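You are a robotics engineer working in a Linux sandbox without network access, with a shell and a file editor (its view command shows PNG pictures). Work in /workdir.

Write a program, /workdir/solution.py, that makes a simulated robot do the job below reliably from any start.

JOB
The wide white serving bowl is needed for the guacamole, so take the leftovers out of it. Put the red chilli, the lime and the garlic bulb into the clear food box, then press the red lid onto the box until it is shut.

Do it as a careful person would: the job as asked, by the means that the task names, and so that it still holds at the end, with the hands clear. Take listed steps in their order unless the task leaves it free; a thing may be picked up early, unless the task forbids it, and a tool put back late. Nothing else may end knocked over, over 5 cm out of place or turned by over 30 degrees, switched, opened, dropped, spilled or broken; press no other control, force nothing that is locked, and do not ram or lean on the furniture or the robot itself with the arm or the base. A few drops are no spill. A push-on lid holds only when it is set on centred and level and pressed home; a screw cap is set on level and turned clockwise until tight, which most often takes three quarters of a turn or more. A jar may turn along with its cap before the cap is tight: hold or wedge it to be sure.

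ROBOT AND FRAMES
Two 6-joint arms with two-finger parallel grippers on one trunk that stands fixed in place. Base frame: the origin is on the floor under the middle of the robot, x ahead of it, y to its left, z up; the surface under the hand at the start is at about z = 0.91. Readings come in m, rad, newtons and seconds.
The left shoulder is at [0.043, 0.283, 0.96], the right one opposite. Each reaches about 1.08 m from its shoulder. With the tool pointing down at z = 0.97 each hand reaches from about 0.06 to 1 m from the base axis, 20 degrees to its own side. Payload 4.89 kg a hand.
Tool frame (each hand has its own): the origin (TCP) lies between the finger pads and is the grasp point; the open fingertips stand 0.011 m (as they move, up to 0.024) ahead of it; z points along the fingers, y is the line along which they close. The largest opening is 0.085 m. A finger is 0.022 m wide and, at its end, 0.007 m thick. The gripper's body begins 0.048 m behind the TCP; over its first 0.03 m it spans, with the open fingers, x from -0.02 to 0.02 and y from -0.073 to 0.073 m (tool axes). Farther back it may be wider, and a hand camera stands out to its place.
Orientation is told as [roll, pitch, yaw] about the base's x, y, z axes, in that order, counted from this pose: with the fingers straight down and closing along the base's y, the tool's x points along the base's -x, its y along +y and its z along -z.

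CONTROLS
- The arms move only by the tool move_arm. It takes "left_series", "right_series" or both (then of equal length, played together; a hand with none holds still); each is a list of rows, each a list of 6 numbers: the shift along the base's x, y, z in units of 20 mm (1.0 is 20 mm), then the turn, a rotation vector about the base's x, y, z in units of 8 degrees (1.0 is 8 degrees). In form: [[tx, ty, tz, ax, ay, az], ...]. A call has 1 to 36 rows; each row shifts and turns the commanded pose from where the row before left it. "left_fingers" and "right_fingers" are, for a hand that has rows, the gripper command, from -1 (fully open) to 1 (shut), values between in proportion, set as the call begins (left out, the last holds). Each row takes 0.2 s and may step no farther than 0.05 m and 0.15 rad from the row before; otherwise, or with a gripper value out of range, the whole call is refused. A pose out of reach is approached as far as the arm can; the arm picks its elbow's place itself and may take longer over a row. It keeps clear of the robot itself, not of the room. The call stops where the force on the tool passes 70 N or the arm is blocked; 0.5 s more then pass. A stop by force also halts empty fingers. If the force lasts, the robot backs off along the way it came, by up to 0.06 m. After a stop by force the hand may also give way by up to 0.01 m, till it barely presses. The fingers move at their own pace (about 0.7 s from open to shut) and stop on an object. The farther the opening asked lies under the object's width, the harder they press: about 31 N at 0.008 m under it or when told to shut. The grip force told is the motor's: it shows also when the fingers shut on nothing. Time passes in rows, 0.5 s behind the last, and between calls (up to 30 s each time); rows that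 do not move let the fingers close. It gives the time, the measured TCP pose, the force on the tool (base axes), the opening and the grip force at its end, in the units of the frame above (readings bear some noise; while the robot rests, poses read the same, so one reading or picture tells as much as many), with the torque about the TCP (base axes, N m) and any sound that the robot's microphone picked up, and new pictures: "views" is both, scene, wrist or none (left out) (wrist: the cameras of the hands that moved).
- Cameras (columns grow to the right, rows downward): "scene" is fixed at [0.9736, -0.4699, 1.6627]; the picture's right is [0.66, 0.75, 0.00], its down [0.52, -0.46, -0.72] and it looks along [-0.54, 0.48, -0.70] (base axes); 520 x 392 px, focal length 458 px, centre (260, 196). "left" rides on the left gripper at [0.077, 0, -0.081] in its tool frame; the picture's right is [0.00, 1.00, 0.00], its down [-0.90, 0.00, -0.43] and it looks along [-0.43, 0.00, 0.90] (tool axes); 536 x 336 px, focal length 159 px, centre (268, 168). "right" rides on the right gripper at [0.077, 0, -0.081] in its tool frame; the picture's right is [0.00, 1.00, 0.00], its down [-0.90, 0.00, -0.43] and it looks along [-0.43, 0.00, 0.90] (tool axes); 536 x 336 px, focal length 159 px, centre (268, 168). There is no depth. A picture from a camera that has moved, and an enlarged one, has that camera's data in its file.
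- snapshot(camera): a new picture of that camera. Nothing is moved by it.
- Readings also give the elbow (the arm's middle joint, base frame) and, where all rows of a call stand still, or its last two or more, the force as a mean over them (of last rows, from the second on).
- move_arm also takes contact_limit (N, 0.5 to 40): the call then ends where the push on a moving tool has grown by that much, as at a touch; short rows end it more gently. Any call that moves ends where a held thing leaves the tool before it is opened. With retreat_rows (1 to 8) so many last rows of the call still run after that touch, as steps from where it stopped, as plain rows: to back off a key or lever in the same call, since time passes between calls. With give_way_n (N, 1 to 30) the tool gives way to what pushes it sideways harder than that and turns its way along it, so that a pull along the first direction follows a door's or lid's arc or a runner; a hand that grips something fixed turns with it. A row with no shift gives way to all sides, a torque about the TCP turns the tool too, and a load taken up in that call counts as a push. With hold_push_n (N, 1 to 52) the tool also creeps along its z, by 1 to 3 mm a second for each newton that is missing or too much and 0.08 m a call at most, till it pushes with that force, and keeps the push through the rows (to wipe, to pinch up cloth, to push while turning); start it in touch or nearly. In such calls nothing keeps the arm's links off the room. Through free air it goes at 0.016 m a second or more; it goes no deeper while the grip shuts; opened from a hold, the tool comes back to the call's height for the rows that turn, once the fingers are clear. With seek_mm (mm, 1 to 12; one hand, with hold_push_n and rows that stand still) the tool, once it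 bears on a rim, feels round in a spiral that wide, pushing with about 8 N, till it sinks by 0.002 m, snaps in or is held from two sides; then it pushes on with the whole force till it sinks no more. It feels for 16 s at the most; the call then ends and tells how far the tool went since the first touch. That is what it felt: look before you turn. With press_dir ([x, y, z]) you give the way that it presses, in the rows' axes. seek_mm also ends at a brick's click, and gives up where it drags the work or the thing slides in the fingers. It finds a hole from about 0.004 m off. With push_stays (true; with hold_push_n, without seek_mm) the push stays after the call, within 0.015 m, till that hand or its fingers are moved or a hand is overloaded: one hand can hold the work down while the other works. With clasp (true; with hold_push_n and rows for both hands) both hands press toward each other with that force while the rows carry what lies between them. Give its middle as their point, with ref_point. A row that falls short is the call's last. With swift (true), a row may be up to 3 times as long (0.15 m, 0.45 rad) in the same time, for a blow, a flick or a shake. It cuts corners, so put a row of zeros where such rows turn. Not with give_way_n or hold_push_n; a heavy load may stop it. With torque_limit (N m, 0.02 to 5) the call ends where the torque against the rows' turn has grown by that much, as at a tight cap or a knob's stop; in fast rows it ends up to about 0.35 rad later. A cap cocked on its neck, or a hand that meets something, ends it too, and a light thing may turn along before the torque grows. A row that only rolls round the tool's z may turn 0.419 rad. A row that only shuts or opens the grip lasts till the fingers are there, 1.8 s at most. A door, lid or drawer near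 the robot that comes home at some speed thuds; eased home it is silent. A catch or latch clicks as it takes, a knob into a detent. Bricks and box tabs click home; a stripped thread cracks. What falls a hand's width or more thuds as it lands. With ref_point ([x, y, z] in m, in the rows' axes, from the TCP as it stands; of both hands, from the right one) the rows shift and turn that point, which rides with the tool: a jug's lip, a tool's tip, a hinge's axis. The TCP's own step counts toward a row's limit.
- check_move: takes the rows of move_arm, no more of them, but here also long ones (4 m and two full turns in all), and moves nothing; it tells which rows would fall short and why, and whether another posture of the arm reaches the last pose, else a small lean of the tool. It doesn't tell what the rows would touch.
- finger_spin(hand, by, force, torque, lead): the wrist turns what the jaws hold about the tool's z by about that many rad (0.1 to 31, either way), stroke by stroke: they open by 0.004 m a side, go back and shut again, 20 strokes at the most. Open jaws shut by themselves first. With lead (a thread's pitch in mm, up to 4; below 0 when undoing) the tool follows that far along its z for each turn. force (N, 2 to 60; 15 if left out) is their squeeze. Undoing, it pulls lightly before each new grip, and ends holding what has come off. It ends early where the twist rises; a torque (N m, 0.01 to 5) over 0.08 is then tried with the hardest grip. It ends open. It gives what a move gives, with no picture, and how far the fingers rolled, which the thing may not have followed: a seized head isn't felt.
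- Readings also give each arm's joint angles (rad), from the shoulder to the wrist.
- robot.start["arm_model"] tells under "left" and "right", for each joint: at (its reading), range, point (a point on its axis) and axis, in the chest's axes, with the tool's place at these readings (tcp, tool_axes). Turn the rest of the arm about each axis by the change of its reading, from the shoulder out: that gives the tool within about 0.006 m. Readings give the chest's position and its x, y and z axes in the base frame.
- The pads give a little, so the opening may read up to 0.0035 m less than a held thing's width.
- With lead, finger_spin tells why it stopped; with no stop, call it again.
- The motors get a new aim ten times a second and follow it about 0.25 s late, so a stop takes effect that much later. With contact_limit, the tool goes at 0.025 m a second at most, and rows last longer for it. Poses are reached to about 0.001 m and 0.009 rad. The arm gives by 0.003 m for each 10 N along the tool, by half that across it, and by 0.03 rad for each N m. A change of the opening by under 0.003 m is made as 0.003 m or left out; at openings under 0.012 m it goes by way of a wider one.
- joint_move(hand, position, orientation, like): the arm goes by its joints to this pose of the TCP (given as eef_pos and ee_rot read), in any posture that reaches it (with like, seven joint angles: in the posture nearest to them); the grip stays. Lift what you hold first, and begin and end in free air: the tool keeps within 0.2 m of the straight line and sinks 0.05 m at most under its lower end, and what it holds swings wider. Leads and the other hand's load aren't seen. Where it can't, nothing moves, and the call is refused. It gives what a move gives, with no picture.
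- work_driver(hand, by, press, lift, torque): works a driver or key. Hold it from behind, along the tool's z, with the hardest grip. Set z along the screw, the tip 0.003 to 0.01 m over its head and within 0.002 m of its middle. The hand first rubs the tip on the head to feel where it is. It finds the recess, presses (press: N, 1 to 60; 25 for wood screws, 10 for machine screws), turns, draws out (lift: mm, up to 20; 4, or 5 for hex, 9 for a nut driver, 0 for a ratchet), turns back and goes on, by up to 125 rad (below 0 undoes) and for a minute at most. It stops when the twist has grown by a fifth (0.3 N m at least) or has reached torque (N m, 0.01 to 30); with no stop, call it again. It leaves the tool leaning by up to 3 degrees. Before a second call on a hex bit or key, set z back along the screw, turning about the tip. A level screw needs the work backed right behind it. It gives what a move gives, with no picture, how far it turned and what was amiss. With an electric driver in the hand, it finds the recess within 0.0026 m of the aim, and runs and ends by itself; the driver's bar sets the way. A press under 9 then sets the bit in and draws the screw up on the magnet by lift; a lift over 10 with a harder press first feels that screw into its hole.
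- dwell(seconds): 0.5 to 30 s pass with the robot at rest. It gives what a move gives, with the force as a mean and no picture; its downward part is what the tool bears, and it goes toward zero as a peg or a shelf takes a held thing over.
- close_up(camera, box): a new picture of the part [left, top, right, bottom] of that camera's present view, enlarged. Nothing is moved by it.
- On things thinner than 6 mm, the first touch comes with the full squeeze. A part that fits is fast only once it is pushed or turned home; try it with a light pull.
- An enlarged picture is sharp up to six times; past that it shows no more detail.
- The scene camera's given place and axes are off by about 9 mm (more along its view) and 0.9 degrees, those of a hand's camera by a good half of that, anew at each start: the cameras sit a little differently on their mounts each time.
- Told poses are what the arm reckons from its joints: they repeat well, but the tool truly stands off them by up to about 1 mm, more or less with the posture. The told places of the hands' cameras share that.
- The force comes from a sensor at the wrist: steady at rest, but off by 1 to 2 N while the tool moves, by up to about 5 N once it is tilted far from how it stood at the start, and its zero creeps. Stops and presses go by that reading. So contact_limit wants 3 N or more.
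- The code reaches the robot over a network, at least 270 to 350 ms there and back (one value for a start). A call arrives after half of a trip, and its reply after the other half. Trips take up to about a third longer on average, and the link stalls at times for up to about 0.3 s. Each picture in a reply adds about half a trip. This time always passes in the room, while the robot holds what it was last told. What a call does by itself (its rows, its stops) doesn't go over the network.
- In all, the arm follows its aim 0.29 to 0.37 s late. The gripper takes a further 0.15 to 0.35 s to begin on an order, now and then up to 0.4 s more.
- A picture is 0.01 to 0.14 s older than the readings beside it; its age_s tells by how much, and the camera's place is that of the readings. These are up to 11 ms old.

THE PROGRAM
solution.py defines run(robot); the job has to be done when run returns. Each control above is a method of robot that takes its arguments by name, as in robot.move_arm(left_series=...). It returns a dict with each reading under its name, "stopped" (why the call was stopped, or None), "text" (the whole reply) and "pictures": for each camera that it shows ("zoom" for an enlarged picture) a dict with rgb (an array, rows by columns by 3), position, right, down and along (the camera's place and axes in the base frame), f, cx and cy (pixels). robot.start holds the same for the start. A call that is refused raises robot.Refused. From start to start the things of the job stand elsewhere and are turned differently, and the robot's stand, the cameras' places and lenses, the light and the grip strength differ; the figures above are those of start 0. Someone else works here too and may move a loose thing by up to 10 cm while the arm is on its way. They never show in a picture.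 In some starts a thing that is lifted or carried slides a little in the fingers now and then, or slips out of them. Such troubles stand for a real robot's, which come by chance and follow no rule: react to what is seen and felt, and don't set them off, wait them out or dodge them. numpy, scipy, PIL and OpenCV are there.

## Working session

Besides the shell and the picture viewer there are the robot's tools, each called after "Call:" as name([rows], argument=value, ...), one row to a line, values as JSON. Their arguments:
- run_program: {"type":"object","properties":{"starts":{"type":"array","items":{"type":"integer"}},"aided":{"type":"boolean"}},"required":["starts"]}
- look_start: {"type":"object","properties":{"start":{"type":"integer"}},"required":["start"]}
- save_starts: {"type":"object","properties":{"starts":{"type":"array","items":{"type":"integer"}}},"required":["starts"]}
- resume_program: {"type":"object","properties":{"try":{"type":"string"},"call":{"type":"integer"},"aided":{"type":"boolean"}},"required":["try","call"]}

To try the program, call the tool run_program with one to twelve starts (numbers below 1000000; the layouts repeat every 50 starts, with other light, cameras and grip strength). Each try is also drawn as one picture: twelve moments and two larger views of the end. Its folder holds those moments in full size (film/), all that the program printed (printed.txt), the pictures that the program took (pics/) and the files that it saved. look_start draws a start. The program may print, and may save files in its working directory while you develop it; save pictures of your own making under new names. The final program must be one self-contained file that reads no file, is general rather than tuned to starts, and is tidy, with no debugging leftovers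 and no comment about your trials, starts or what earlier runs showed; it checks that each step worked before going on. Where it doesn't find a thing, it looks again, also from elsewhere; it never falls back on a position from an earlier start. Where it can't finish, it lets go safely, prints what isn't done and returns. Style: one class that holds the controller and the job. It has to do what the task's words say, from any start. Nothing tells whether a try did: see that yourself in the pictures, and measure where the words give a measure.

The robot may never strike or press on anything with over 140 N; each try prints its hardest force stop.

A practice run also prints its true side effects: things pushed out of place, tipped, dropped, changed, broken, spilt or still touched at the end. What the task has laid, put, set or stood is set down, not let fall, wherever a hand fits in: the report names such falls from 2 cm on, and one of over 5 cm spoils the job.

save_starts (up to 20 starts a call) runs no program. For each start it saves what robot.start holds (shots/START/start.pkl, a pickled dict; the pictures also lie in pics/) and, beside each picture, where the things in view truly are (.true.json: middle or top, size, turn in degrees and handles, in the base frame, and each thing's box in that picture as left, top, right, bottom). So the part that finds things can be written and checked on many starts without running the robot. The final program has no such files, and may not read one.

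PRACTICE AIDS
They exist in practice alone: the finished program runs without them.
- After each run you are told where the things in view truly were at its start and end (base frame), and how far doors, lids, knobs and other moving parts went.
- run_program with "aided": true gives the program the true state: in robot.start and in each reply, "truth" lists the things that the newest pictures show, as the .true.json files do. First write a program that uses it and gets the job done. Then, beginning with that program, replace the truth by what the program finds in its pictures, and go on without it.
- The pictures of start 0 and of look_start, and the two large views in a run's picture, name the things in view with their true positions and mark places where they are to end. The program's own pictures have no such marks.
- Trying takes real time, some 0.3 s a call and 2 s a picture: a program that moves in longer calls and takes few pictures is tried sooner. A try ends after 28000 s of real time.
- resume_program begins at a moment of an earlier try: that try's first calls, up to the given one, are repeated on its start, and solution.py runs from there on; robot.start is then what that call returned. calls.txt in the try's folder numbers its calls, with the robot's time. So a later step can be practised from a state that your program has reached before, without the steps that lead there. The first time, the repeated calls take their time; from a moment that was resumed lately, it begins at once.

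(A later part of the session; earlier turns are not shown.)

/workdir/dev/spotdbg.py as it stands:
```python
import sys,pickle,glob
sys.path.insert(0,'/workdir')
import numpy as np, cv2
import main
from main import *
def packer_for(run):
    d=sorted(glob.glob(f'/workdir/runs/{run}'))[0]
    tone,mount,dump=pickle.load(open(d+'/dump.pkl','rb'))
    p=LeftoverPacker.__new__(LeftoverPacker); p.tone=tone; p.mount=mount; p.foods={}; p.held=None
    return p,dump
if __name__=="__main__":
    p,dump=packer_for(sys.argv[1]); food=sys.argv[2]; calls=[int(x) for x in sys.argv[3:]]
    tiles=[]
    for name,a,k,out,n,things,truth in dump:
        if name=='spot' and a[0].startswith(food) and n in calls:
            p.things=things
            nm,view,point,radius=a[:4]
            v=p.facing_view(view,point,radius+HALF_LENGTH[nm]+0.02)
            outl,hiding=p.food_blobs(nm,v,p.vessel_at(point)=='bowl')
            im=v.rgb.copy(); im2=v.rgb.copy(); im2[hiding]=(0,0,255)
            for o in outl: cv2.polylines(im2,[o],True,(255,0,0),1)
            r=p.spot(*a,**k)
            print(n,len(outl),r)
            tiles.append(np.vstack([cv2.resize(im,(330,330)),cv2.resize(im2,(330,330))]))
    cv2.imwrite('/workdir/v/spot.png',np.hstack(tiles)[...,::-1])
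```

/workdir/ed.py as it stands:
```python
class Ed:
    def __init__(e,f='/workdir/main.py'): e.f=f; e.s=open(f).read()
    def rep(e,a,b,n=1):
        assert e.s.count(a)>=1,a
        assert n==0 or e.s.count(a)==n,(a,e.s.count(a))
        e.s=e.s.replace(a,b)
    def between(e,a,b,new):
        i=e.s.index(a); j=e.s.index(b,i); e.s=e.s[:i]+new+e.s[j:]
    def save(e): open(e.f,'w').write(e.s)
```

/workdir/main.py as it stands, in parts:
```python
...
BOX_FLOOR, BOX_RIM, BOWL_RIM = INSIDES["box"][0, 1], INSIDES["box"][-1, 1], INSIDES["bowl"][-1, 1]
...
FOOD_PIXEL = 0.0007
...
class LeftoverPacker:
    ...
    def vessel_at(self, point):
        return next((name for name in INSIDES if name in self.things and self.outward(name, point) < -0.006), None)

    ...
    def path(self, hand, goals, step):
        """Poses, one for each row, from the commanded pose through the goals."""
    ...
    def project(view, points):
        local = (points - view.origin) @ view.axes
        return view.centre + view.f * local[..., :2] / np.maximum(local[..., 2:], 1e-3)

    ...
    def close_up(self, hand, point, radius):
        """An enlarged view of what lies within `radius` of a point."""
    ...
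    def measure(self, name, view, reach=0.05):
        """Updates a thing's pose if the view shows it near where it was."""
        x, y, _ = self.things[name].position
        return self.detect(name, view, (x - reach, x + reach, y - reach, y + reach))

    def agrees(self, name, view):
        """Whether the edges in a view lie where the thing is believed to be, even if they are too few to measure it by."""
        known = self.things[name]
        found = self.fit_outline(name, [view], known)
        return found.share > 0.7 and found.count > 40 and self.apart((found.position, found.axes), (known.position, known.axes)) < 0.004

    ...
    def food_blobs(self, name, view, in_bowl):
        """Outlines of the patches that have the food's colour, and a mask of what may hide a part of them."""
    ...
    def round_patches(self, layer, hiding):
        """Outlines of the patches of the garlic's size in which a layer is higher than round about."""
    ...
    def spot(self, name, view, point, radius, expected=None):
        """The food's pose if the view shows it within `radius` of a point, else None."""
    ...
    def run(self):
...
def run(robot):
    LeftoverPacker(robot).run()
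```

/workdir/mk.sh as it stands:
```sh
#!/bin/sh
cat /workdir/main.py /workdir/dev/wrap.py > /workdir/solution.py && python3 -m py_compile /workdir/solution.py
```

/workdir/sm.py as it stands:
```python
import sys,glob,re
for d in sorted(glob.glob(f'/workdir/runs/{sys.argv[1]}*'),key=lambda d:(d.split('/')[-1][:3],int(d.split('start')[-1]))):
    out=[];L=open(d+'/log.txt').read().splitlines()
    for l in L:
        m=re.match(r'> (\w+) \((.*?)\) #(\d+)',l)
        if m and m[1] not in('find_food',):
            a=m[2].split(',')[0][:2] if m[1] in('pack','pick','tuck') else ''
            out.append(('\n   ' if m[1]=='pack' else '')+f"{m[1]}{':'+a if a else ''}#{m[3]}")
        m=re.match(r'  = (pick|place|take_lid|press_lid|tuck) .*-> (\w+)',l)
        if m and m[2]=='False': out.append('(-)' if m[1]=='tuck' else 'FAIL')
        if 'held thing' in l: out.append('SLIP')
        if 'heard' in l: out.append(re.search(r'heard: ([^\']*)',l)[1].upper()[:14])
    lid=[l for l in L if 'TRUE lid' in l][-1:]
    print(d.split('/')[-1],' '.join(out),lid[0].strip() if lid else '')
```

```bash
cd /workdir && cp main.py main_072.py && python3 - <<'EOF'
from ed import Ed
e = Ed()
e.rep('''            outlines = self.round_patches((red if in_bowl else np.clip(pink, -0.03, 0.06)) + 0.02 * bright, hiding)
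''', '''            layers = [red + 0.02 * bright] if in_bowl else [np.clip(pink, -0.03, 0.06) + 0.02 * bright, -0.2 * np.minimum(yellow, 0)]
            outlines = [outline for layer in layers for outline in self.round_patches(layer, hiding)]
''')
e.rep("np.median(pink[inside]) > 0.018", "np.median(pink[inside]) > 0.013")
e.rep('''        seen = self.measure(name, self.close_up(hand, before, 0.1))
''', '''        view = self.close_up(hand, before, 0.1)
        seen = self.measure(name, view) or self.agrees(name, view)
''')
e.save()
EOF
cat > dev/gre2.py <<'EOF'
import sys; sys.path.insert(0,'/workdir/dev')
from spotdbg import *
import os
from multiprocessing import Pool
FOOD='garlic'
def one(run):
    try: p,dump=packer_for(run)
    except Exception as e: return []
    rows=[]
    for item in dump:
        if len(item)!=7: return []
        name,a,k,out,n,things,truth=item
        if name=='spot' and a[0].startswith(FOOD) and a[0] in truth:
            p.things=things
            if p.vessel_at(a[2])=='bowl': continue
            r=p.spot(*a,**k); t=np.array(truth[a[0]][0],float)
            d=lambda f: None if f is None else round(float(np.linalg.norm((f.centre-t)[:2])),3)
            rows.append((run,n,a[1].camera,str(p.vessel_at(a[2])),a[3],d(out),d(r),None if out is None or r is None else round(float(np.linalg.norm(out.centre-r.centre)),3)))
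    return rows
runs=sorted(os.path.basename(d) for pat in sys.argv[1:] for d in glob.glob(f'/workdir/runs/{pat}*') if os.path.exists(d+'/dump.pkl'))
with Pool(2) as P: R=sum(P.map(one,runs),[])
print(len(R), 'found before', sum(r[5] is not None for r in R), 'now', sum(r[6] is not None for r in R))
both=[r for r in R if r[7] is not None]
print('mean error', np.mean([r[5] for r in both]), np.mean([r[6] for r in both]))
for r in R:
    if (r[5] is None)!=(r[6] is None) or (r[6] or 0)>0.02 or (r[7] or 0)>0.005: print(*r)
EOF
time python3 dev/gre2.py 06 07
```

```text
1179 found before 222 now 283
mean error 0.004738738738738739 0.0049594594594594595
060_start1 49 left box 0.085 None 0.34 None
060_start13 57 left box 0.085 None 0.269 None
060_start13 72 left box 0.085 None 0.27 None
060_start13 81 left box 0.085 None 0.272 None
060_start13 89 left box 0.085 None 0.287 None
060_start16 105 left box 0.085 0.004 0.009 0.006
060_start16 116 left None 0.012 0.006 0.012 0.008
060_start16 129 left None 0.03 0.003 0.003 0.006
060_start21 118 right box 0.13 None 0.0 None
060_start21 133 right None 0.03 None 0.005 None
061_start16 97 left None 0.03 0.005 0.006 0.006
061_start19 97 left None 0.03 None 0.011 None
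061_start20 114 left None 0.03 0.004 0.002 0.006
061_start26 105 left None 0.03 0.003 0.008 0.007
062_start29 50 left box 0.085 None 0.274 None
062_start38 152 left None 0.03 None 0.006 None
064_start102 40 left box 0.085 None 0.431 None
064_start105 59 left box 0.085 None 0.246 None
064_start144 72 left box 0.085 None 0.41 None
064_start145 74 left box 0.085 None 0.308 None
066_start116 46 left box 0.085 None 0.284 None
066_start117 83 left box 0.085 None 0.305 None
067_start106 155 left None 0.03 0.005 0.007 0.006
067_start120 52 left box 0.085 None 0.369 None
068_start124 145 left box 0.13 None 0.28 None
068_start124 145 left None 0.13 None 0.288 None
068_start124 148 right None 0.04 None 0.006 None
068_start124 151 left None 0.13 None 0.279 None
068_start124 151 left None 0.13 None 0.019 None
068_start124 153 left None 0.13 None 0.544 None
068_start124 155 right None 0.13 None 0.005 None
068_start124 160 right None 0.13 None 0.003 None
068_start124 160 right None 0.13 None 0.025 None
068_start124 160 right None 0.13 None 0.013 None
068_start124 183 left box 0.13 None 0.281 None
068_start124 183 left None 0.13 None 0.282 None
068_start124 186 right None 0.04 None 0.006 None
068_start124 189 left box 0.13 None 0.277 None
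068_start124 189 left None 0.13 None 0.279 None
068_start124 189 left None 0.13 None 0.024 None
068_start124 193 right None 0.13 None 0.001 None
068_start124 198 right None 0.13 None 0.005 None
068_start124 198 right None 0.13 None 0.024 None
068_start124 198 right None 0.13 None 0.013 None
069_start123 136 left None 0.03 0.008 0.007 0.008
069_start127 61 left box 0.085 None 0.159 None
069_start127 101 left box 0.085 None 0.142 None
069_start127 111 left box 0.085 None 0.143 None
069_start127 120 left box 0.085 None 0.143 None
069_start127 128 left box 0.085 None 0.143 None
070_start134 72 left box 0.085 None 0.406 None
070_start134 81 left box 0.085 None 0.413 None
070_start134 89 left box 0.085 None 0.413 None
070_start136 124 left None 0.03 None 0.008 None
070_start140 40 left box 0.085 None 0.275 None
070_start140 57 left box 0.085 None 0.281 None
070_start140 72 left box 0.085 None 0.282 None
070_start140 81 left box 0.085 None 0.242 None
070_start140 89 left box 0.085 None 0.282 None
072_start21 121 right None 0.13 None 0.011 None
072_start21 121 right None 0.13 0.013 0.007 0.02
072_start21 123 right None 0.04 None 0.007 None
072_start21 135 right None 0.13 None 0.009 None
072_start21 135 right None 0.13 0.003 0.008 0.006
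072_start21 137 right None 0.04 None 0.007 None
072_start21 149 right None 0.04 None 0.007 None
072_start21 165 right None 0.04 None 0.007 None
072_start21 165 right None 0.13 0.002 0.007 0.006
072_start21 169 right None 0.012 None 0.008 None
072_start21 179 right None 0.13 None 0.008 None
072_start21 181 right None 0.04 None 0.006 None
072_start21 185 right None 0.012 None 0.006 None
072_start21 205 left box 0.085 0.006 0.01 0.016
real	1m25.302s
user	2m29.668s
sys	0m13.380s
```

```bash
cd /workdir && python3 - <<'EOF'
from ed import Ed
e = Ed()
e.rep('''    def food_blobs(self, name, view, in_bowl):
        """Outlines of the patches that have the food's colour, and a mask of what may hide a part of them."""
''', '''    def food_blobs(self, name, view, ground):
        """Outlines of the patches that have the food's colour, and a mask of what may hide a part of them.

        The pale garlic is redder than the bowl, pinker than the box and less yellow than the counter.
        """
''')
e.rep('''            layers = [red + 0.02 * bright] if in_bowl else [np.clip(pink, -0.03, 0.06) + 0.02 * bright, -0.2 * np.minimum(yellow, 0)]
''', '''            layers = [(red if ground == "bowl" else np.clip(pink, -0.03, 0.06)) + 0.02 * bright]
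            layers += [-0.2 * np.minimum(yellow, 0)] * (ground == "counter")
''')
e.rep('''            return [outline for outline, inside in zip(outlines, insides)
                    if inside.sum() * FOOD_PIXEL ** 2 > 0.0011 and np.median(pink[inside]) > 0.013 and np.median(yellow[inside]) < -0.07], hiding
''', '''            least_pink = 0.013 if ground == "counter" else 0.018
            return [outline for outline, inside in zip(outlines, insides) if inside.sum() * FOOD_PIXEL ** 2 > 0.0011
                    and np.median(pink[inside]) > least_pink and np.median(yellow[inside]) < -0.07], hiding
''')
e.rep('''        in_bowl = self.vessel_at(point) == "bowl"
        outlines, hiding = self.food_blobs(name, view, in_bowl)
''', '''        vessel = self.vessel_at(point)
        outlines, hiding = self.food_blobs(name, view, vessel or ("counter" if point[2] < BOX_RIM else "air"))
''')
e.rep('''if (self.vessel_at(food.centre) == "bowl") == in_bowl
''', '''if self.vessel_at(food.centre) == vessel
''')
e.save()
EOF
time python3 dev/gre2.py 06 07
```

```text
1179 found before 222 now 244
mean error 0.00475 0.004831818181818183
060_start0 110 right box 0.13 0.003 None None
060_start16 105 left box 0.085 0.004 None None
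060_start16 116 left None 0.012 0.006 0.012 0.008
060_start21 133 right None 0.03 None 0.005 None
068_start124 148 right None 0.04 None 0.006 None
068_start124 151 left None 0.13 None 0.019 None
068_start124 153 left None 0.13 None 0.544 None
068_start124 155 right None 0.13 None 0.005 None
068_start124 160 right None 0.13 None 0.003 None
068_start124 160 right None 0.13 None 0.025 None
068_start124 160 right None 0.13 None 0.013 None
068_start124 186 right None 0.04 None 0.006 None
068_start124 189 left None 0.13 None 0.024 None
068_start124 193 right None 0.13 None 0.001 None
068_start124 198 right None 0.13 None 0.005 None
068_start124 198 right None 0.13 None 0.024 None
068_start124 198 right None 0.13 None 0.013 None
072_start21 121 right None 0.13 None 0.011 None
072_start21 121 right None 0.13 0.013 0.007 0.02
072_start21 123 right None 0.04 None 0.007 None
072_start21 135 right None 0.13 None 0.009 None
072_start21 135 right None 0.13 0.003 0.008 0.006
072_start21 137 right None 0.04 None 0.007 None
072_start21 149 right None 0.04 None 0.007 None
072_start21 165 right None 0.04 None 0.007 None
072_start21 165 right None 0.13 0.002 0.007 0.006
072_start21 169 right None 0.012 None 0.008 None
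072_start21 179 right None 0.13 None 0.008 None
072_start21 181 right None 0.04 None 0.006 None
072_start21 185 right None 0.012 None 0.006 None
real	1m10.481s
user	1m55.881s
sys	0m10.250s
```

```bash
cd /workdir && python3 - <<'EOF'
from ed import Ed
e = Ed()
e.rep('''            found = [food for food in found if self.vessel_at(food.centre) == vessel
''', '''            places = (vessel, None) if vessel == "box" else (vessel,)
            found = [food for food in found if self.vessel_at(food.centre) in places
''')
e.save()
EOF
python3 - <<'EOF'
import sys
sys.path.insert(0,'/workdir/dev')
from spotdbg import *
p,dump=packer_for('068_start124')
for name,a,k,out,n,things,truth in dump:
    if name=='spot' and a[0].startswith('garlic') and n==153:
        p.things=things; r=p.spot(*a,**k)
        if r is not None:
            print(r, things['bowl'].position)
            im=a[1].rgb.copy(); c=p.project(a[1],r.centre); cv2.circle(im,tuple(int(x) for x in c),16,(255,0,0),1)
            cv2.imwrite('/workdir/v/spot.png',cv2.resize(im,None,fx=2,fy=2)[...,::-1])
EOF
```

```text
namespace(centre=array([0.77444199, 0.37547214, 0.93702951]), axis=array([-0.90191804, -0.43190723,  0.        ]), bow=array([ 0., -0.,  0.]), error=np.float64(0.0012877193723119806)) [0.64083218 0.19856587 1.0095    ]
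```

View /workdir/v/spot.png

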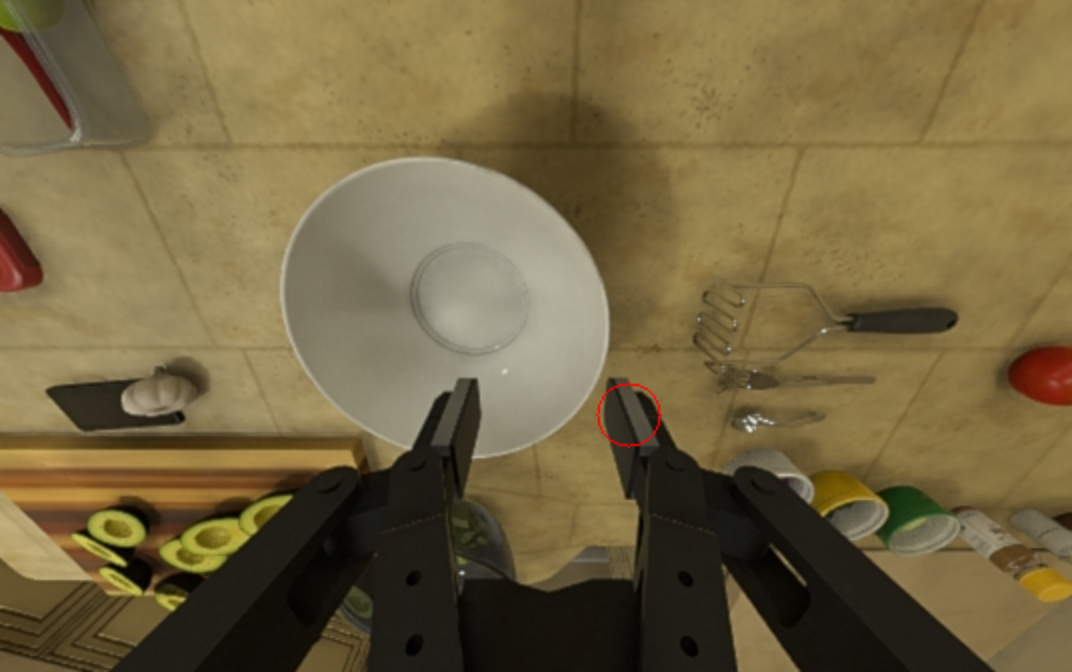

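```bash
cd /workdir && sed -i "s/p.vessel_at(point)=='bowl')/p.vessel_at(point) or 'counter')/" dev/spotdbg.py && ./mk.sh && python3 -c "import solution"
```

```text
(no output)
```

Call:
run_program(starts=[156,157,158,159,160,161,162,163,164,165,166,167], aided=true)

```text
start 156: the program ran to its end; ended at 388 s after 170 calls; force stops 0; side effects: none; picture: runs/073_start156/film.png
truly, at the start (base frame, m): chilli middle [0.744, 0.154, 0.928], turned -108.0 degrees; food box middle [0.671, -0.142, 0.94], turned -110.0 degrees; lime middle [0.715, 0.177, 0.941], turned -34.0 degrees; garlic bulb middle [0.695, 0.133, 0.948], turned -41.0 degrees
truly, at the end (base frame, m): chilli middle [0.69, -0.151, 0.921], turned -105.0 degrees; food box middle [0.667, -0.145, 0.94], turned -111.0 degrees; lime middle [0.65, -0.171, 0.937], turned -25.0 degrees; garlic bulb middle [0.67, -0.114, 0.94], turned -28.0 degrees; potato masher middle [0.76, 0.52, 0.94], turned -90.0 degrees
sim time 387.4 calls 170

start 157: the program ran to its end; ended at 393 s after 153 calls; force stops 0; side effects: none; picture: runs/073_start157/film.png
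truly, at the start (base frame, m): chilli middle [0.694, 0.154, 0.928], turned -108.0 degrees; food box middle [0.744, -0.126, 0.94], turned -125.0 degrees; lime middle [0.665, 0.177, 0.941], turned -34.0 degrees; garlic bulb middle [0.645, 0.133, 0.948], turned -41.0 degrees; serving bowl middle [0.69, 0.15, 0.96], turned -90.0 degrees; lid middle [0.63, -0.385, 0.918], turned -90.0 degrees
truly, at the end (base frame, m): chilli middle [0.755, -0.148, 0.922], turned -122.0 degrees; food box middle [0.736, -0.135, 0.94], turned -123.0 degrees; lime middle [0.719, -0.15, 0.937], turned -44.0 degrees; garlic bulb middle [0.749, -0.102, 0.94], turned -39.0 degrees; potato masher middle [0.71, 0.52, 0.94], turned -90.0 degrees
sim time 393.2 calls 153

start 158: the program ran to its end; ended at 305 s after 135 calls; force stops 0; side effects: none; picture: runs/073_start158/film.png
truly, at the start (base frame, m): chilli middle [0.694, 0.154, 0.928], turned -108.0 degrees; food box middle [0.498, -0.096, 0.94], turned 4.0 degrees; lime middle [0.665, 0.177, 0.941], turned -34.0 degrees; garlic bulb middle [0.645, 0.133, 0.948], turned -41.0 degrees; serving bowl middle [0.69, 0.15, 0.96], turned -90.0 degrees
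truly, at the end (base frame, m): chilli middle [0.488, -0.123, 0.922], turned 180.0 degrees; food box middle [0.493, -0.098, 0.94], turned 4.0 degrees; lime middle [0.463, -0.094, 0.938], turned 110.0 degrees; garlic bulb middle [0.534, -0.097, 0.943], turned 71.0 degrees; potato masher middle [0.71, 0.52, 0.94], turned -90.0 degrees
sim time 304.8 calls 135

start 159: the program ran to its end; ended at 324 s after 135 calls; force stops 0; side effects: none; picture: runs/073_start159/film.png
truly, at the start (base frame, m): chilli middle [0.694, 0.204, 0.928], turned -108.0 degrees; food box middle [0.479, 0.062, 0.94], turned 89.0 degrees; lime middle [0.665, 0.227, 0.941], turned -34.0 degrees; garlic bulb middle [0.645, 0.183, 0.948], turned -41.0 degrees; lid middle [0.513, -0.21, 0.918], turned -90.0 degrees; serving bowl middle [0.69, 0.2, 0.96], turned -90.0 degrees
truly, at the end (base frame, m): chilli middle [0.503, 0.054, 0.921], turned -93.0 degrees; food box middle [0.479, 0.061, 0.94], turned 89.0 degrees; lime middle [0.472, 0.028, 0.94], turned 176.0 degrees; garlic bulb middle [0.473, 0.086, 0.94], turned -17.0 degrees; potato masher middle [0.71, 0.57, 0.94], turned -90.0 degrees
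sim time 324.0 calls 135

start 160: the program ran to its end; ended at 304 s after 135 calls; force stops 0; side effects: none; picture: runs/073_start160/film.png
truly, at the start (base frame, m): chilli middle [0.644, 0.254, 0.928], turned -108.0 degrees; food box middle [0.507, -0.024, 0.94], turned 148.0 degrees; lime middle [0.615, 0.277, 0.941], turned -34.0 degrees; garlic bulb middle [0.595, 0.233, 0.948], turned -41.0 degrees; serving bowl middle [0.64, 0.25, 0.96], turned -90.0 degrees; lid middle [0.58, -0.21, 0.918], turned -90.0 degrees
truly, at the end (base frame, m): chilli middle [0.501, -0.044, 0.921], turned 155.0 degrees; food box middle [0.509, -0.021, 0.94], turned 148.0 degrees; lime middle [0.481, 0.002, 0.937], turned -136.0 degrees; garlic bulb middle [0.537, -0.033, 0.941], turned 7.0 degrees; potato masher middle [0.66, 0.62, 0.94], turned -90.0 degrees; fork middle [0.74, 0.62, 0.921], turned -90.0 degrees; serving bowl middle [0.64, 0.25, 0.96], turned -90.0 degrees
sim time 304.1 calls 135

start 161: the program ran to its end; ended at 390 s after 185 calls; force stops 0; side effects: none; picture: runs/073_start161/film.png
truly, at the start (base frame, m): chilli middle [0.744, 0.254, 0.928], turned -108.0 degrees; food box middle [0.57, 0.022, 0.94], turned 85.0 degrees; lime middle [0.715, 0.277, 0.941], turned -34.0 degrees; garlic bulb middle [0.695, 0.233, 0.948], turned -41.0 degrees; serving bowl middle [0.74, 0.25, 0.96], turned -90.0 degrees; lid middle [0.593, -0.16, 0.918], turned -90.0 degrees
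truly, at the end (base frame, m): chilli middle [0.593, 0.016, 0.922], turned -92.0 degrees; food box middle [0.57, 0.019, 0.94], turned 85.0 degrees; lime middle [0.561, -0.009, 0.937], turned -164.0 degrees; garlic bulb middle [0.566, 0.047, 0.94], turned -13.0 degrees; potato masher middle [0.76, 0.62, 0.94], turned -90.0 degrees
truly, parts that move: fourth worktop cupboard drawer slides from 0 (shut) to 340 (open) mm: 0 at the start, 0 to 0 on the way, 0 at the end; third worktop cupboard drawer slides from 0 (shut) to 340 (open) mm: 0 at the start, 0 to 0 on the way, 0 at the end
sim time 389.5 calls 185

start 162: the program ran to its end; ended at 330 s after 142 calls; force stops 0; side effects: none; picture: runs/073_start162/film.png
truly, at the start (base frame, m): chilli middle [0.744, 0.254, 0.928], turned -108.0 degrees; food box middle [0.547, -0.1, 0.94], turned 100.0 degrees; lime middle [0.715, 0.277, 0.941], turned -34.0 degrees; garlic bulb middle [0.695, 0.233, 0.948], turned -41.0 degrees; serving bowl middle [0.74, 0.25, 0.96], turned -90.0 degrees
truly, at the end (base frame, m): chilli middle [0.575, -0.104, 0.922], turned -78.0 degrees; food box middle [0.551, -0.107, 0.94], turned 101.0 degrees; lime middle [0.55, -0.135, 0.938], turned -179.0 degrees; garlic bulb middle [0.537, -0.076, 0.94], turned 3.0 degrees; potato masher middle [0.76, 0.62, 0.94], turned -90.0 degrees
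truly, parts that move: fourth worktop cupboard drawer slides from 0 (shut) to 340 (open) mm: 0 at the start, 0 to 0 on the way, 0 at the end; third worktop cupboard drawer slides from 0 (shut) to 340 (open) mm: 0 at the start, 0 to 0 on the way, 0 at the end
sim time 329.7 calls 142

start 163: the program ran to its end; ended at 408 s after 175 calls; force stops 0; side effects: none; picture: runs/073_start163/film.png
truly, at the start (base frame, m): chilli middle [0.644, 0.254, 0.928], turned -108.0 degrees; food box middle [0.437, 0.168, 0.94], turned -83.0 degrees; lime middle [0.615, 0.277, 0.941], turned -34.0 degrees; garlic bulb middle [0.595, 0.233, 0.948], turned -41.0 degrees; potato masher middle [0.66, 0.62, 0.94], turned -90.0 degrees; lid middle [0.459, -0.16, 0.918], turned -90.0 degrees; fork middle [0.74, 0.62, 0.921], turned -90.0 degrees; serving bowl middle [0.64, 0.25, 0.96], turned -90.0 degrees; steel measuring spoon middle [0.795, 0.62, 0.919], turned -90.0 degrees
truly, at the end (base frame, m): food box middle [0.437, 0.165, 0.94], turned -82.0 degrees; potato masher middle [0.66, 0.62, 0.94], turned -90.0 degrees; serving bowl middle [0.64, 0.25, 0.96], turned -90.0 degrees
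sim time 407.7 calls 175

start 164: the program ran to its end; ended at 421 s after 192 calls; force stops 0; side effects: none; picture: runs/073_start164/film.png
truly, at the start (base frame, m): chilli middle [0.694, 0.204, 0.928], turned -108.0 degrees; food box middle [0.688, -0.016, 0.94], turned 175.0 degrees; lime middle [0.665, 0.227, 0.941], turned -34.0 degrees; garlic bulb middle [0.645, 0.183, 0.948], turned -41.0 degrees; serving bowl middle [0.69, 0.2, 0.96], turned -90.0 degrees
truly, at the end (base frame, m): chilli middle [0.692, -0.037, 0.923], turned -178.0 degrees; food box middle [0.69, -0.014, 0.94], turned 175.0 degrees; lime middle [0.655, -0.003, 0.938], turned -110.0 degrees; garlic bulb middle [0.714, -0.013, 0.942], turned -129.0 degrees; potato masher middle [0.71, 0.57, 0.94], turned -90.0 degrees
truly, parts that move: third worktop cupboard drawer slides from 0 (shut) to 340 (open) mm: 0 at the start, 0 to 0 on the way, 0 at the end; fourth worktop cupboard drawer slides from 0 (shut) to 340 (open) mm: 0 at the start, 0 to 0 on the way, 0 at the end
sim time 420.6 calls 192

start 165: the program ran to its end; ended at 331 s after 138 calls; force stops 0; side effects: none; picture: runs/073_start165/film.png
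truly, at the start (base frame, m): chilli middle [0.694, 0.154, 0.928], turned -108.0 degrees; food box middle [0.746, -0.08, 0.94], turned 96.0 degrees; lime middle [0.665, 0.177, 0.941], turned -34.0 degrees; garlic bulb middle [0.645, 0.133, 0.948], turned -41.0 degrees; lid middle [0.466, -0.26, 0.918], turned -90.0 degrees; serving bowl middle [0.69, 0.15, 0.96], turned -90.0 degrees
truly, at the end (base frame, m): chilli middle [0.767, -0.074, 0.922], turned -74.0 degrees; food box middle [0.746, -0.081, 0.94], turned 97.0 degrees; lime middle [0.745, -0.116, 0.938], turned -154.0 degrees; garlic bulb middle [0.736, -0.06, 0.94], turned -1.0 degrees; potato masher middle [0.71, 0.52, 0.94], turned -90.0 degrees
sim time 330.6 calls 138

start 166: the program ran to its end; ended at 300 s after 135 calls; force stops 0; side effects: none; picture: runs/073_start166/film.png
truly, at the start (base frame, m): chilli middle [0.644, 0.204, 0.928], turned -108.0 degrees; food box middle [0.579, -0.05, 0.94], turned -3.0 degrees; lime middle [0.615, 0.227, 0.941], turned -34.0 degrees; garlic bulb middle [0.595, 0.183, 0.948], turned -41.0 degrees; serving bowl middle [0.64, 0.2, 0.96], turned -90.0 degrees; lid middle [0.492, -0.21, 0.918], turned -90.0 degrees
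truly, at the end (base frame, m): chilli middle [0.568, -0.076, 0.922], turned 174.0 degrees; food box middle [0.575, -0.051, 0.94], turned -3.0 degrees; lime middle [0.548, -0.046, 0.939], turned 104.0 degrees; garlic bulb middle [0.598, -0.046, 0.94], turned -99.0 degrees; potato masher middle [0.66, 0.57, 0.94], turned -90.0 degrees; fork middle [0.74, 0.57, 0.921], turned -90.0 degrees
sim time 299.8 calls 135

start 167: the program ran to its end; ended at 320 s after 142 calls; force stops 0; side effects: none; picture: runs/073_start167/film.png
truly, at the start (base frame, m): chilli middle [0.694, 0.204, 0.928], turned -108.0 degrees; food box middle [0.565, -0.048, 0.94], turned 64.0 degrees; lime middle [0.665, 0.227, 0.941], turned -34.0 degrees; garlic bulb middle [0.645, 0.183, 0.948], turned -41.0 degrees; serving bowl middle [0.69, 0.2, 0.96], turned -90.0 degrees; lid middle [0.708, -0.21, 0.918], turned -90.0 degrees; black phone middle [0.828, -0.254, 0.914], turned -85.0 degrees
truly, at the end (base frame, m): chilli middle [0.584, -0.069, 0.922], turned -115.0 degrees; food box middle [0.563, -0.057, 0.94], turned 65.0 degrees; lime middle [0.548, -0.076, 0.938], turned -35.0 degrees; garlic bulb middle [0.57, -0.03, 0.94], turned -43.0 degrees; potato masher middle [0.71, 0.57, 0.94], turned -90.0 degrees
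sim time 319.5 calls 142
```

```bash
cd /workdir && cat > sm2.py <<'EOF'
import sys,subprocess,re
t=subprocess.run(['python3','/workdir/sm.py',sys.argv[1]],capture_output=True,text=True).stdout
for block in re.split(r'\n(?=\d{3}_)',t.strip()):
    s=re.sub(r'\s+',' ',block)
    if 'FAIL' in s or 'SLIP' in s or 'SNAP' not in s or 'POP' in s or '0.969' not in s or 'search' in s or 'let_go' in s: print(s)
    else: print(s.split()[0],'plain')
EOF
python3 sm2.py 073; python3 dev/gz2.py 073 | head -4
```

```text
073_start156 pack:ch#9 set_aside#13 pick:ga#13 set_aside#28 pick:ga#28 pick:ch#43 place#51 tuck:ch#64 tuck:ch#72 (-) pack:li#72 pick:li#75 place#83 tuck:li#96 pack:ga#104 pick:ga#107 place#115 take_lid#131 lay_lid#137 SLIP take_lid#142 lay_lid#148 SLIP take_lid#151 lay_lid#157 press_lid#165 SNAP TRUE lid ([0.667, -0.145, 0.969], -111.0, 0)
073_start157 plain
073_start158 plain
073_start159 plain
073_start160 plain
073_start161 pack:ch#9 set_aside#12 pick:ga#12 pick:ch#27 place#35 tuck:ch#49 tuck:ch#57 (-) pack:li#57 pick:li#60 place#68 tuck:li#81 pack:ga#89 pick:ga#92 place#100 take_lid#116 lay_lid#122 SLIP take_lid#125 lay_lid#131 SLIP take_lid#136 lay_lid#142 SLIP take_lid#147 FAIL take_lid#159 lay_lid#165 nudge_lid#173 press_lid#180 SNAP TRUE lid ([0.57, 0.019, 0.969], -95.0, 0)
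073_start162 plain
073_start163 pack:ch#9 set_aside#12 pick:ga#12 set_aside#27 pick:li#27 set_aside#43 pick:ga#43 pick:ch#58 place#66 tuck:ch#79 tuck:ch#87 (-) pack:li#87 pick:li#90 place#98 tuck:li#111 tuck:li#119 (-) pack:ga#119 pick:ga#122 place#130 take_lid#146 lay_lid#153 SLIP take_lid#156 lay_lid#162 press_lid#170 SNAP TRUE lid ([0.437, 0.165, 0.969], -83.0, 0)
073_start164 pack:ch#9 set_aside#12 pick:ga#12 pick:ch#28 place#36 tuck:ch#49 tuck:ch#57 (-) pack:li#57 pick:li#60 place#68 tuck:li#81 tuck:li#89 (-) pack:ga#89 pick:ga#92 place#100 take_lid#116 lay_lid#122 SLIP take_lid#127 FAIL take_lid#139 lay_lid#145 SLIP take_lid#148 FAIL take_lid#152 FAIL take_lid#166 lay_lid#172 nudge_lid#180 press_lid#187 SNAP TRUE lid ([0.69, -0.014, 0.969], -5.0, 0)
073_start165 plain
073_start166 plain
073_start167 plain
0.944 39 g (-39, 3) li (31, -6) ch (7, 25) ang -7 bow 0.54 073_start158
0.942 25 g (-24, -3) li (35, -8) ch (-4, 22) ang 5 bow 0.4 073_start164
0.941 16 g (-30, -5) li (36, -6) ch (-5, 24) ang 10 bow 0.97 073_start160
0.94 0 g (-30, -7) li (30, -6) ch (-2, 25) ang 4 bow 1.0 073_start156
```

```bash
cd /workdir && grep -lE "TRUE lid .*, 1[6-8][0-9]\)" runs/0[5-7]*/log.txt; for f in $(grep -lE "TRUE lid .*, 1[6-8][0-9]\)" runs/0[5-7]*/log.txt); do echo == $f; awk '/TRUE lid .*, 1[6-8][0-9]\)/{f=1} f' $f | grep -E "TRUE lid|TRUE food|w=|off_seat|take_lid ->" | head -16 | cut -c1-170; done
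```

```text
runs/060_start21/log.txt
runs/068_start123/log.txt
== runs/060_start21/log.txt
      TRUE lid ([0.808, -0.292, 0.924], -135.0, 176)
    #153 t=395.9 r rows=4 [0.7911, -0.1844, 1.0844] [0.004, 0.007, 0.4] w=0.0/18.3 F=[-0.7, -0.2, 0.4]  
  = off_seat  -> (0.2200,-0.0446)
    #155 t=399.6 r rows=6 [0.7836, -0.2714, 1.0314] [0.107, -0.026, 0.78] w=0.024/0.0 F=[0.2, -0.2, 0.2]  
    #157 t=402.4 r rows=4 [0.8482, -0.2515, 1.0586] [0.007, 0.005, 0.782] w=0.024/0.0 F=[-1.0, -0.3, 0.6]  
  = off_seat  -> (0.2228,-0.0232)
    #159 t=405.5 r rows=6 [0.7926, -0.2812, 1.0405] [-0.541, -0.043, 0.782] w=0.024/0.1 F=[-0.4, -0.8, 1.1]  
    #161 t=408.0 r rows=3 [0.829, -0.3059, 1.0204] [-0.229, 0.071, 0.777] w=0.024/0.0 F=[-0.3, -0.6, 0.5]  
    #162 t=410.5 r rows=8 [0.8331, -0.314, 0.984] [-0.229, 0.071, 0.777] w=0.024/0.0 F=[-0.5, -1.0, 0.5]  
    #163 t=413.3 r rows=9 [0.8344, -0.316, 0.9746] [-0.229, 0.071, 0.777] w=0.024/0.1 F=[-1.0, -0.7, -0.1]  
    #164 t=415.0 r rows=1 [0.8343, -0.316, 0.9746] [-0.229, 0.071, 0.777] w=0.0/18.4 F=[-1.0, -0.7, 0.0]  
    #165 t=416.8 r rows=1 [0.8343, -0.316, 0.9746] [-0.229, 0.071, 0.777] w=0.024/0.0 F=[-0.9, -0.7, -0.3]  
    #166 t=418.6 r rows=4 [0.8291, -0.3073, 1.013] [-0.229, 0.071, 0.777] w=0.024/0.0 F=[0.1, -0.9, -0.5]  
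    #167 t=420.4 r rows=5 [0.8487, -0.2538, 1.0583] [0.004, 0.01, 0.785] w=0.024/0.0 F=[-0.4, -0.7, 0.7]  
  = off_seat  -> (0.2241,-0.0301)
    #169 t=423.7 r rows=7 [0.743, -0.2333, 0.9968] [-0.482, -0.04, 0.778] w=0.024/0.0 F=[-0.2, -0.4, 0.9]  
== runs/068_start123/log.txt
      TRUE lid ([0.556, -0.091, 0.983], -113.0, 173)
    #242 t=505.5 r rows=13 [0.6145, -0.1283, 0.9786] [0.843, 0.002, 0.852] w=0.0/34.6 F=[-0.3, -0.3, 0.9] stopped in row 13 (right hand): the held thing le  E=[-0.5, 0.0,
      TRUE lid ([0.578, -0.119, 0.951], -103.0, 133)
    #243 t=508.3 r rows=9 [0.5366, -0.0375, 1.067] [0.005, -0.002, 0.853] w=0.0/34.2 F=[0.2, 0.0, -0.4]   E=[-0.1, 0.2, 0.4]
    #245 t=510.9 r rows=4 [0.6087, -0.0474, 1.0845] [0.007, -0.002, 0.854] w=0.0/34.1 F=[-0.3, 0.0, 0.4]   E=[-0.4, 0.1, -0.5]
  = off_seat  -> (0.0808,0.0171)
    #247 t=516.0 r rows=13 [0.6274, -0.1374, 1.0589] [0.91, -0.03, 1.34] w=0.0241/0.1 F=[0.0, 0.2, 0.8]   E=[-0.2, -0.2, 0.3]
    #249 t=518.4 r rows=2 [0.635, -0.1308, 1.0246] [1.155, 0.003, 1.342] w=0.0241/0.2 F=[0.2, 0.8, 1.0]   E=[0.4, 0.1, -1.2]
    #250 t=521.0 r rows=8 [0.6028, -0.124, 1.0117] [1.157, 0.004, 1.34] w=0.0241/0.0 F=[-0.1, 0.3, 1.3]   E=[0.1, -0.1, 0.8]
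    #251 t=523.9 r rows=9 [0.5938, -0.1227, 1.0073] [1.155, 0.004, 1.34] w=0.0241/0.1 F=[0.3, 0.8, 1.5]   E=[-0.1, -0.8, -0.3]
    #252 t=525.5 r rows=1 [0.5938, -0.1228, 1.0074] [1.155, 0.004, 1.34] w=0.0/34.6 F=[0.3, 0.7, 1.2]   E=[0.0, -0.1, 0.1]
    #253 t=527.2 r rows=1 [0.5938, -0.1228, 1.0074] [1.155, 0.004, 1.34] w=0.0241/0.1 F=[0.4, 0.8, 1.3]   E=[0.0, 0.0, 0.0]
    #254 t=529.0 r rows=4 [0.6293, -0.1308, 1.0234] [1.155, 0.004, 1.34] w=0.0241/0.0 F=[-0.4, 0.7, 1.0]   E=[-0.1, 0.2, -0.3]
    #255 t=532.5 r rows=12 [0.5925, -0.0639, 1.0589] [0.004, 0.0, 1.342] w=0.0241/0.0 F=[0.6, -0.8, 0.4]   E=[0.1, 0.0, -0.4]
  = off_seat  -> (0.0788,-0.0015)
    #257 t=536.8 r rows=10 [0.6791, -0.1442, 0.9855] [0.82, 0.0, 1.344] w=0.0241/0.1 F=[0.4, 0.5, 0.8]   E=[-0.1, -0.3, -0.5]
```

```bash
cd /workdir && awk '/> lay_lid/{f=1} /> nudge_lid/{exit} f' runs/073_start164/log.txt | grep -E "TRUE lid|TRUE food|w=|take_lid ->|sure=True" | grep -v "fit_outline box" | sed -E 's/ F=\[[^]]*\]//; s/E=.*//; s/t=[0-9.]+ //; s/  = fit_outline lid -> //' | cut -c1-150 | head -75
```

```text
      TRUE lid ([0.7, -0.066, 0.956], -4.0, 59)
    #123 r rows=29 [0.7058, -0.0802, 1.0236] [-0.003, -0.005, -0.089] w=0.0/18.4 stopped in row 27 (right hand): the held thing le  
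    #124 r rows=4 [0.7664, -0.0422, 1.0852] [-0.002, -0.005, -0.089] w=0.0/18.1   
{position=[0.701, -0.0586, 0.9515] axes=R(h=-3.7,z=[-0.05, -0.86, 0.5]) share=0.9514 counsure=True}
    #126 r rows=1 [0.758, -0.0622, 1.059] [-0.002, -0.005, -0.089] w=0.0/18.7   
{position=[0.7014, -0.0588, 0.9522] axes=R(h=176.3,z=[-0.05, -0.87, 0.5]) share=1.0000 counsure=True}
    #128 r rows=10 [0.6974, -0.1314, 1.0431] [1.044, 0.005, -0.07] w=0.0239/0.0   
{position=[0.7013, -0.0581, 0.9532] axes=R(h=176.9,z=[-0.05, -0.85, 0.52]) share=0.9742 counsure=True}
    #130 r rows=1 [0.6989, -0.107, 1.033] [1.023, 0.005, -0.061] w=0.0239/0.0   
    #131 r rows=8 [0.7004, -0.0763, 1.0133] [1.024, 0.005, -0.061] w=0.0239/0.2   
      TRUE lid ([0.7, -0.068, 0.957], -4.0, 53)
    #132 r rows=10 [0.7018, -0.0661, 1.009] [1.024, 0.005, -0.061] w=0.0239/0.1   
      TRUE food box ([0.69, -0.012, 0.94], 175.0, 0)
      TRUE lid ([0.689, -0.085, 0.95], -2.0, 43)
    #133 r rows=1 [0.7018, -0.0662, 1.009] [1.024, 0.005, -0.061] w=0.0/18.3   
      TRUE lid ([0.688, -0.088, 0.949], -3.0, 42)
    #134 r rows=1 [0.702, -0.0671, 1.0103] [1.024, 0.005, -0.061] w=0.0247/0.1   
      TRUE lid ([0.687, -0.088, 0.949], -3.0, 42)
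    #135 r rows=4 [0.6995, -0.1, 1.0291] [1.024, 0.005, -0.061] w=0.0239/0.1   
    #136 r rows=10 [0.7574, -0.0621, 1.0599] [-0.002, -0.009, -0.056] w=0.0239/0.0   
{position=[0.688, -0.083, 0.9419] axes=R(h=-2.5,z=[-0.03, -0.68, 0.73]) share=0.9270 counsure=True}
    #138 r rows=1 [0.7459, -0.0858, 1.0585] [0.0, -0.009, -0.056] w=0.0239/0.1   
{position=[0.6877, -0.083, 0.9423] axes=R(h=177.5,z=[-0.03, -0.68, 0.73]) share=0.9037 counsure=True}
    #140 r rows=9 [0.6827, -0.1883, 0.992] [0.747, -0.004, -0.049] w=0.0239/0.1   
{position=[0.6882, -0.0819, 0.9438] axes=R(h=177.5,z=[-0.03, -0.69, 0.73]) share=0.9295 counsure=True}
    #142 r rows=1 [0.6835, -0.1695, 0.9738] [0.754, 0.0, -0.049] w=0.0239/0.1   
    #143 r rows=8 [0.6844, -0.1446, 0.9466] [0.754, 0.0, -0.049] w=0.0239/0.0   
      TRUE lid ([0.687, -0.087, 0.949], -2.0, 43)
    #144 r rows=9 [0.6844, -0.1384, 0.9411] [0.754, 0.0, -0.049] w=0.0239/0.1 stopped in row 9 (right hand): the force on the t  
      TRUE lid ([0.687, -0.087, 0.949], -3.0, 43)
    #145 r rows=1 [0.6844, -0.1382, 0.9419] [0.756, 0.0, -0.049] w=0.0122/23.3   
      TRUE lid ([0.69, -0.094, 0.959], 6.0, 91)
    #146 r rows=12 [0.6863, -0.1198, 1.023] [0.002, -0.007, -0.049] w=0.0/18.3 stopped in row 9 (right hand): the held thing lee  
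      TRUE lid ([0.69, -0.093, 0.959], 6.0, 90)
    #147 r rows=4 [0.7453, -0.0792, 1.0845] [-0.002, -0.004, -0.047] w=0.0/18.2   
{position=[0.7016, -0.0832, 0.9981] axes=R(h=3.7,z=[0.11, -0.97, 0.22]) share=0.6357 counsure=True}
    #149 r rows=13 [0.7231, -0.1773, 1.063] [1.339, 0.23, 0.063] w=0.0239/0.0   
{position=[0.6906, -0.0831, 0.9598] axes=R(h=6.6,z=[0.11, -0.99, -0.01]) share=0.9673 counsure=True}
    #151 r rows=12 [0.7464, -0.0905, 1.0585] [-0.002, -0.002, -0.119] w=0.0239/0.0   
{position=[0.6898, -0.0858, 0.9493] axes=R(h=-173.5,z=[0.11, -0.99, -0.02]) share=0.8707 counsure=True}
    #153 r rows=16 [0.7017, -0.1929, 0.9903] [1.588, -0.004, 0.112] w=0.0239/0.0   
{position=[0.6907, -0.0815, 0.9588] axes=R(h=-176.5,z=[0.06, -1.0, -0.07]) share=0.8675 counsure=True}
    #155 r rows=1 [0.6943, -0.1665, 0.9955] [1.64, -0.025, 0.056] w=0.0239/0.1   
    #156 r rows=8 [0.6916, -0.1296, 0.9979] [1.64, -0.023, 0.057] w=0.0239/0.1   
      TRUE lid ([0.69, -0.091, 0.959], 6.0, 87)
    #157 r rows=9 [0.692, -0.12, 0.9999] [1.64, -0.025, 0.057] w=0.0239/0.1   
      TRUE lid ([0.689, -0.09, 0.959], 6.0, 86)
    #158 r rows=1 [0.692, -0.12, 0.9999] [1.64, -0.025, 0.057] w=0.0/18.8   
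      TRUE lid ([0.69, -0.091, 0.959], 6.0, 87)
    #159 r rows=1 [0.692, -0.12, 0.9999] [1.64, -0.025, 0.057] w=0.0239/0.0   
      TRUE lid ([0.69, -0.094, 0.959], 6.0, 90)
    #160 r rows=4 [0.6941, -0.1602, 0.997] [1.642, -0.025, 0.057] w=0.0239/0.1   
    #161 r rows=15 [0.7467, -0.0771, 1.0599] [0.005, -0.004, 0.087] w=0.0239/0.0   
{position=[0.6729, -0.0938, 0.9641] axes=R(h=-174.2,z=[0.1, -0.98, 0.16]) share=0.8984 counsure=True}
    #163 r rows=1 [0.7301, -0.089, 1.0617] [0.005, -0.004, 0.087] w=0.0239/0.1   
{position=[0.7152, -0.0874, 0.9432] axes=R(h=-174.3,z=[0.1, -0.99, 0.1]) share=0.7698 counsure=True}
    #165 r rows=4 [0.7712, -0.0826, 1.0597] [0.005, -0.002, 0.087] w=0.0239/0.0   
{position=[0.6953, -0.0906, 0.9489] axes=R(h=-174.2,z=[0.1, -0.99, 0.11]) share=0.9627 counsure=True}
    #167 r rows=14 [0.7048, -0.1924, 1.0044] [1.461, -0.005, 0.101] w=0.0239/0.0   
{position=[0.6904, -0.0841, 0.96] axes=R(h=-174.7,z=[0.09, -1.0, -0.02]) share=0.8333 counsure=True}
{position=[0.6726, -0.1575, 1.0074] axes=R(h=-92.2,z=[0.02, 0.02, -1.0]) share=0.6154 counsure=True}
    #169 r rows=1 [0.6972, -0.1671, 1.0021] [1.588, -0.007, 0.087] w=0.0239/0.1   
    #170 r rows=8 [0.6941, -0.1298, 1.0024] [1.592, -0.007, 0.091] w=0.0239/0.1   
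      TRUE lid ([0.69, -0.092, 0.959], 6.0, 88)
    #171 r rows=9 [0.6933, -0.1201, 1.0024] [1.592, -0.007, 0.091] w=0.0239/0.1   
    #172 r rows=1 [0.6932, -0.12, 1.0025] [1.594, -0.007, 0.091] w=0.0122/22.7   
      TRUE lid ([0.706, -0.032, 0.997], -5.0, 4)
    #173 r rows=16 [0.7098, 0.0109, 1.0237] [-0.005, 0.0, -0.086] w=0.0122/22.7   
{position=[0.7061, -0.0338, 0.9879] axes=R(h=175.1,z=[0.01, 0.07, 1.0]) share=0.9533 counsure=True}
      TRUE lid ([0.69, -0.011, 0.982], -5.0, 0)
    #175 r rows=4 [0.6937, 0.0309, 1.0116] [0.057, -0.005, -0.086] w=0.0122/22.9   
    #176 r rows=1 [0.6937, 0.0308, 1.0115] [0.057, -0.005, -0.086] w=0.0122/22.6   
      TRUE lid ([0.69, -0.009, 0.976], -5.0, 9)
    #177 r rows=1 [0.6937, 0.0308, 1.0115] [0.057, -0.005, -0.086] w=0.0213/0.0   
    #178 r rows=3 [0.6939, 0.0307, 1.0362] [0.057, -0.005, -0.086] w=0.0213/0.1   
```

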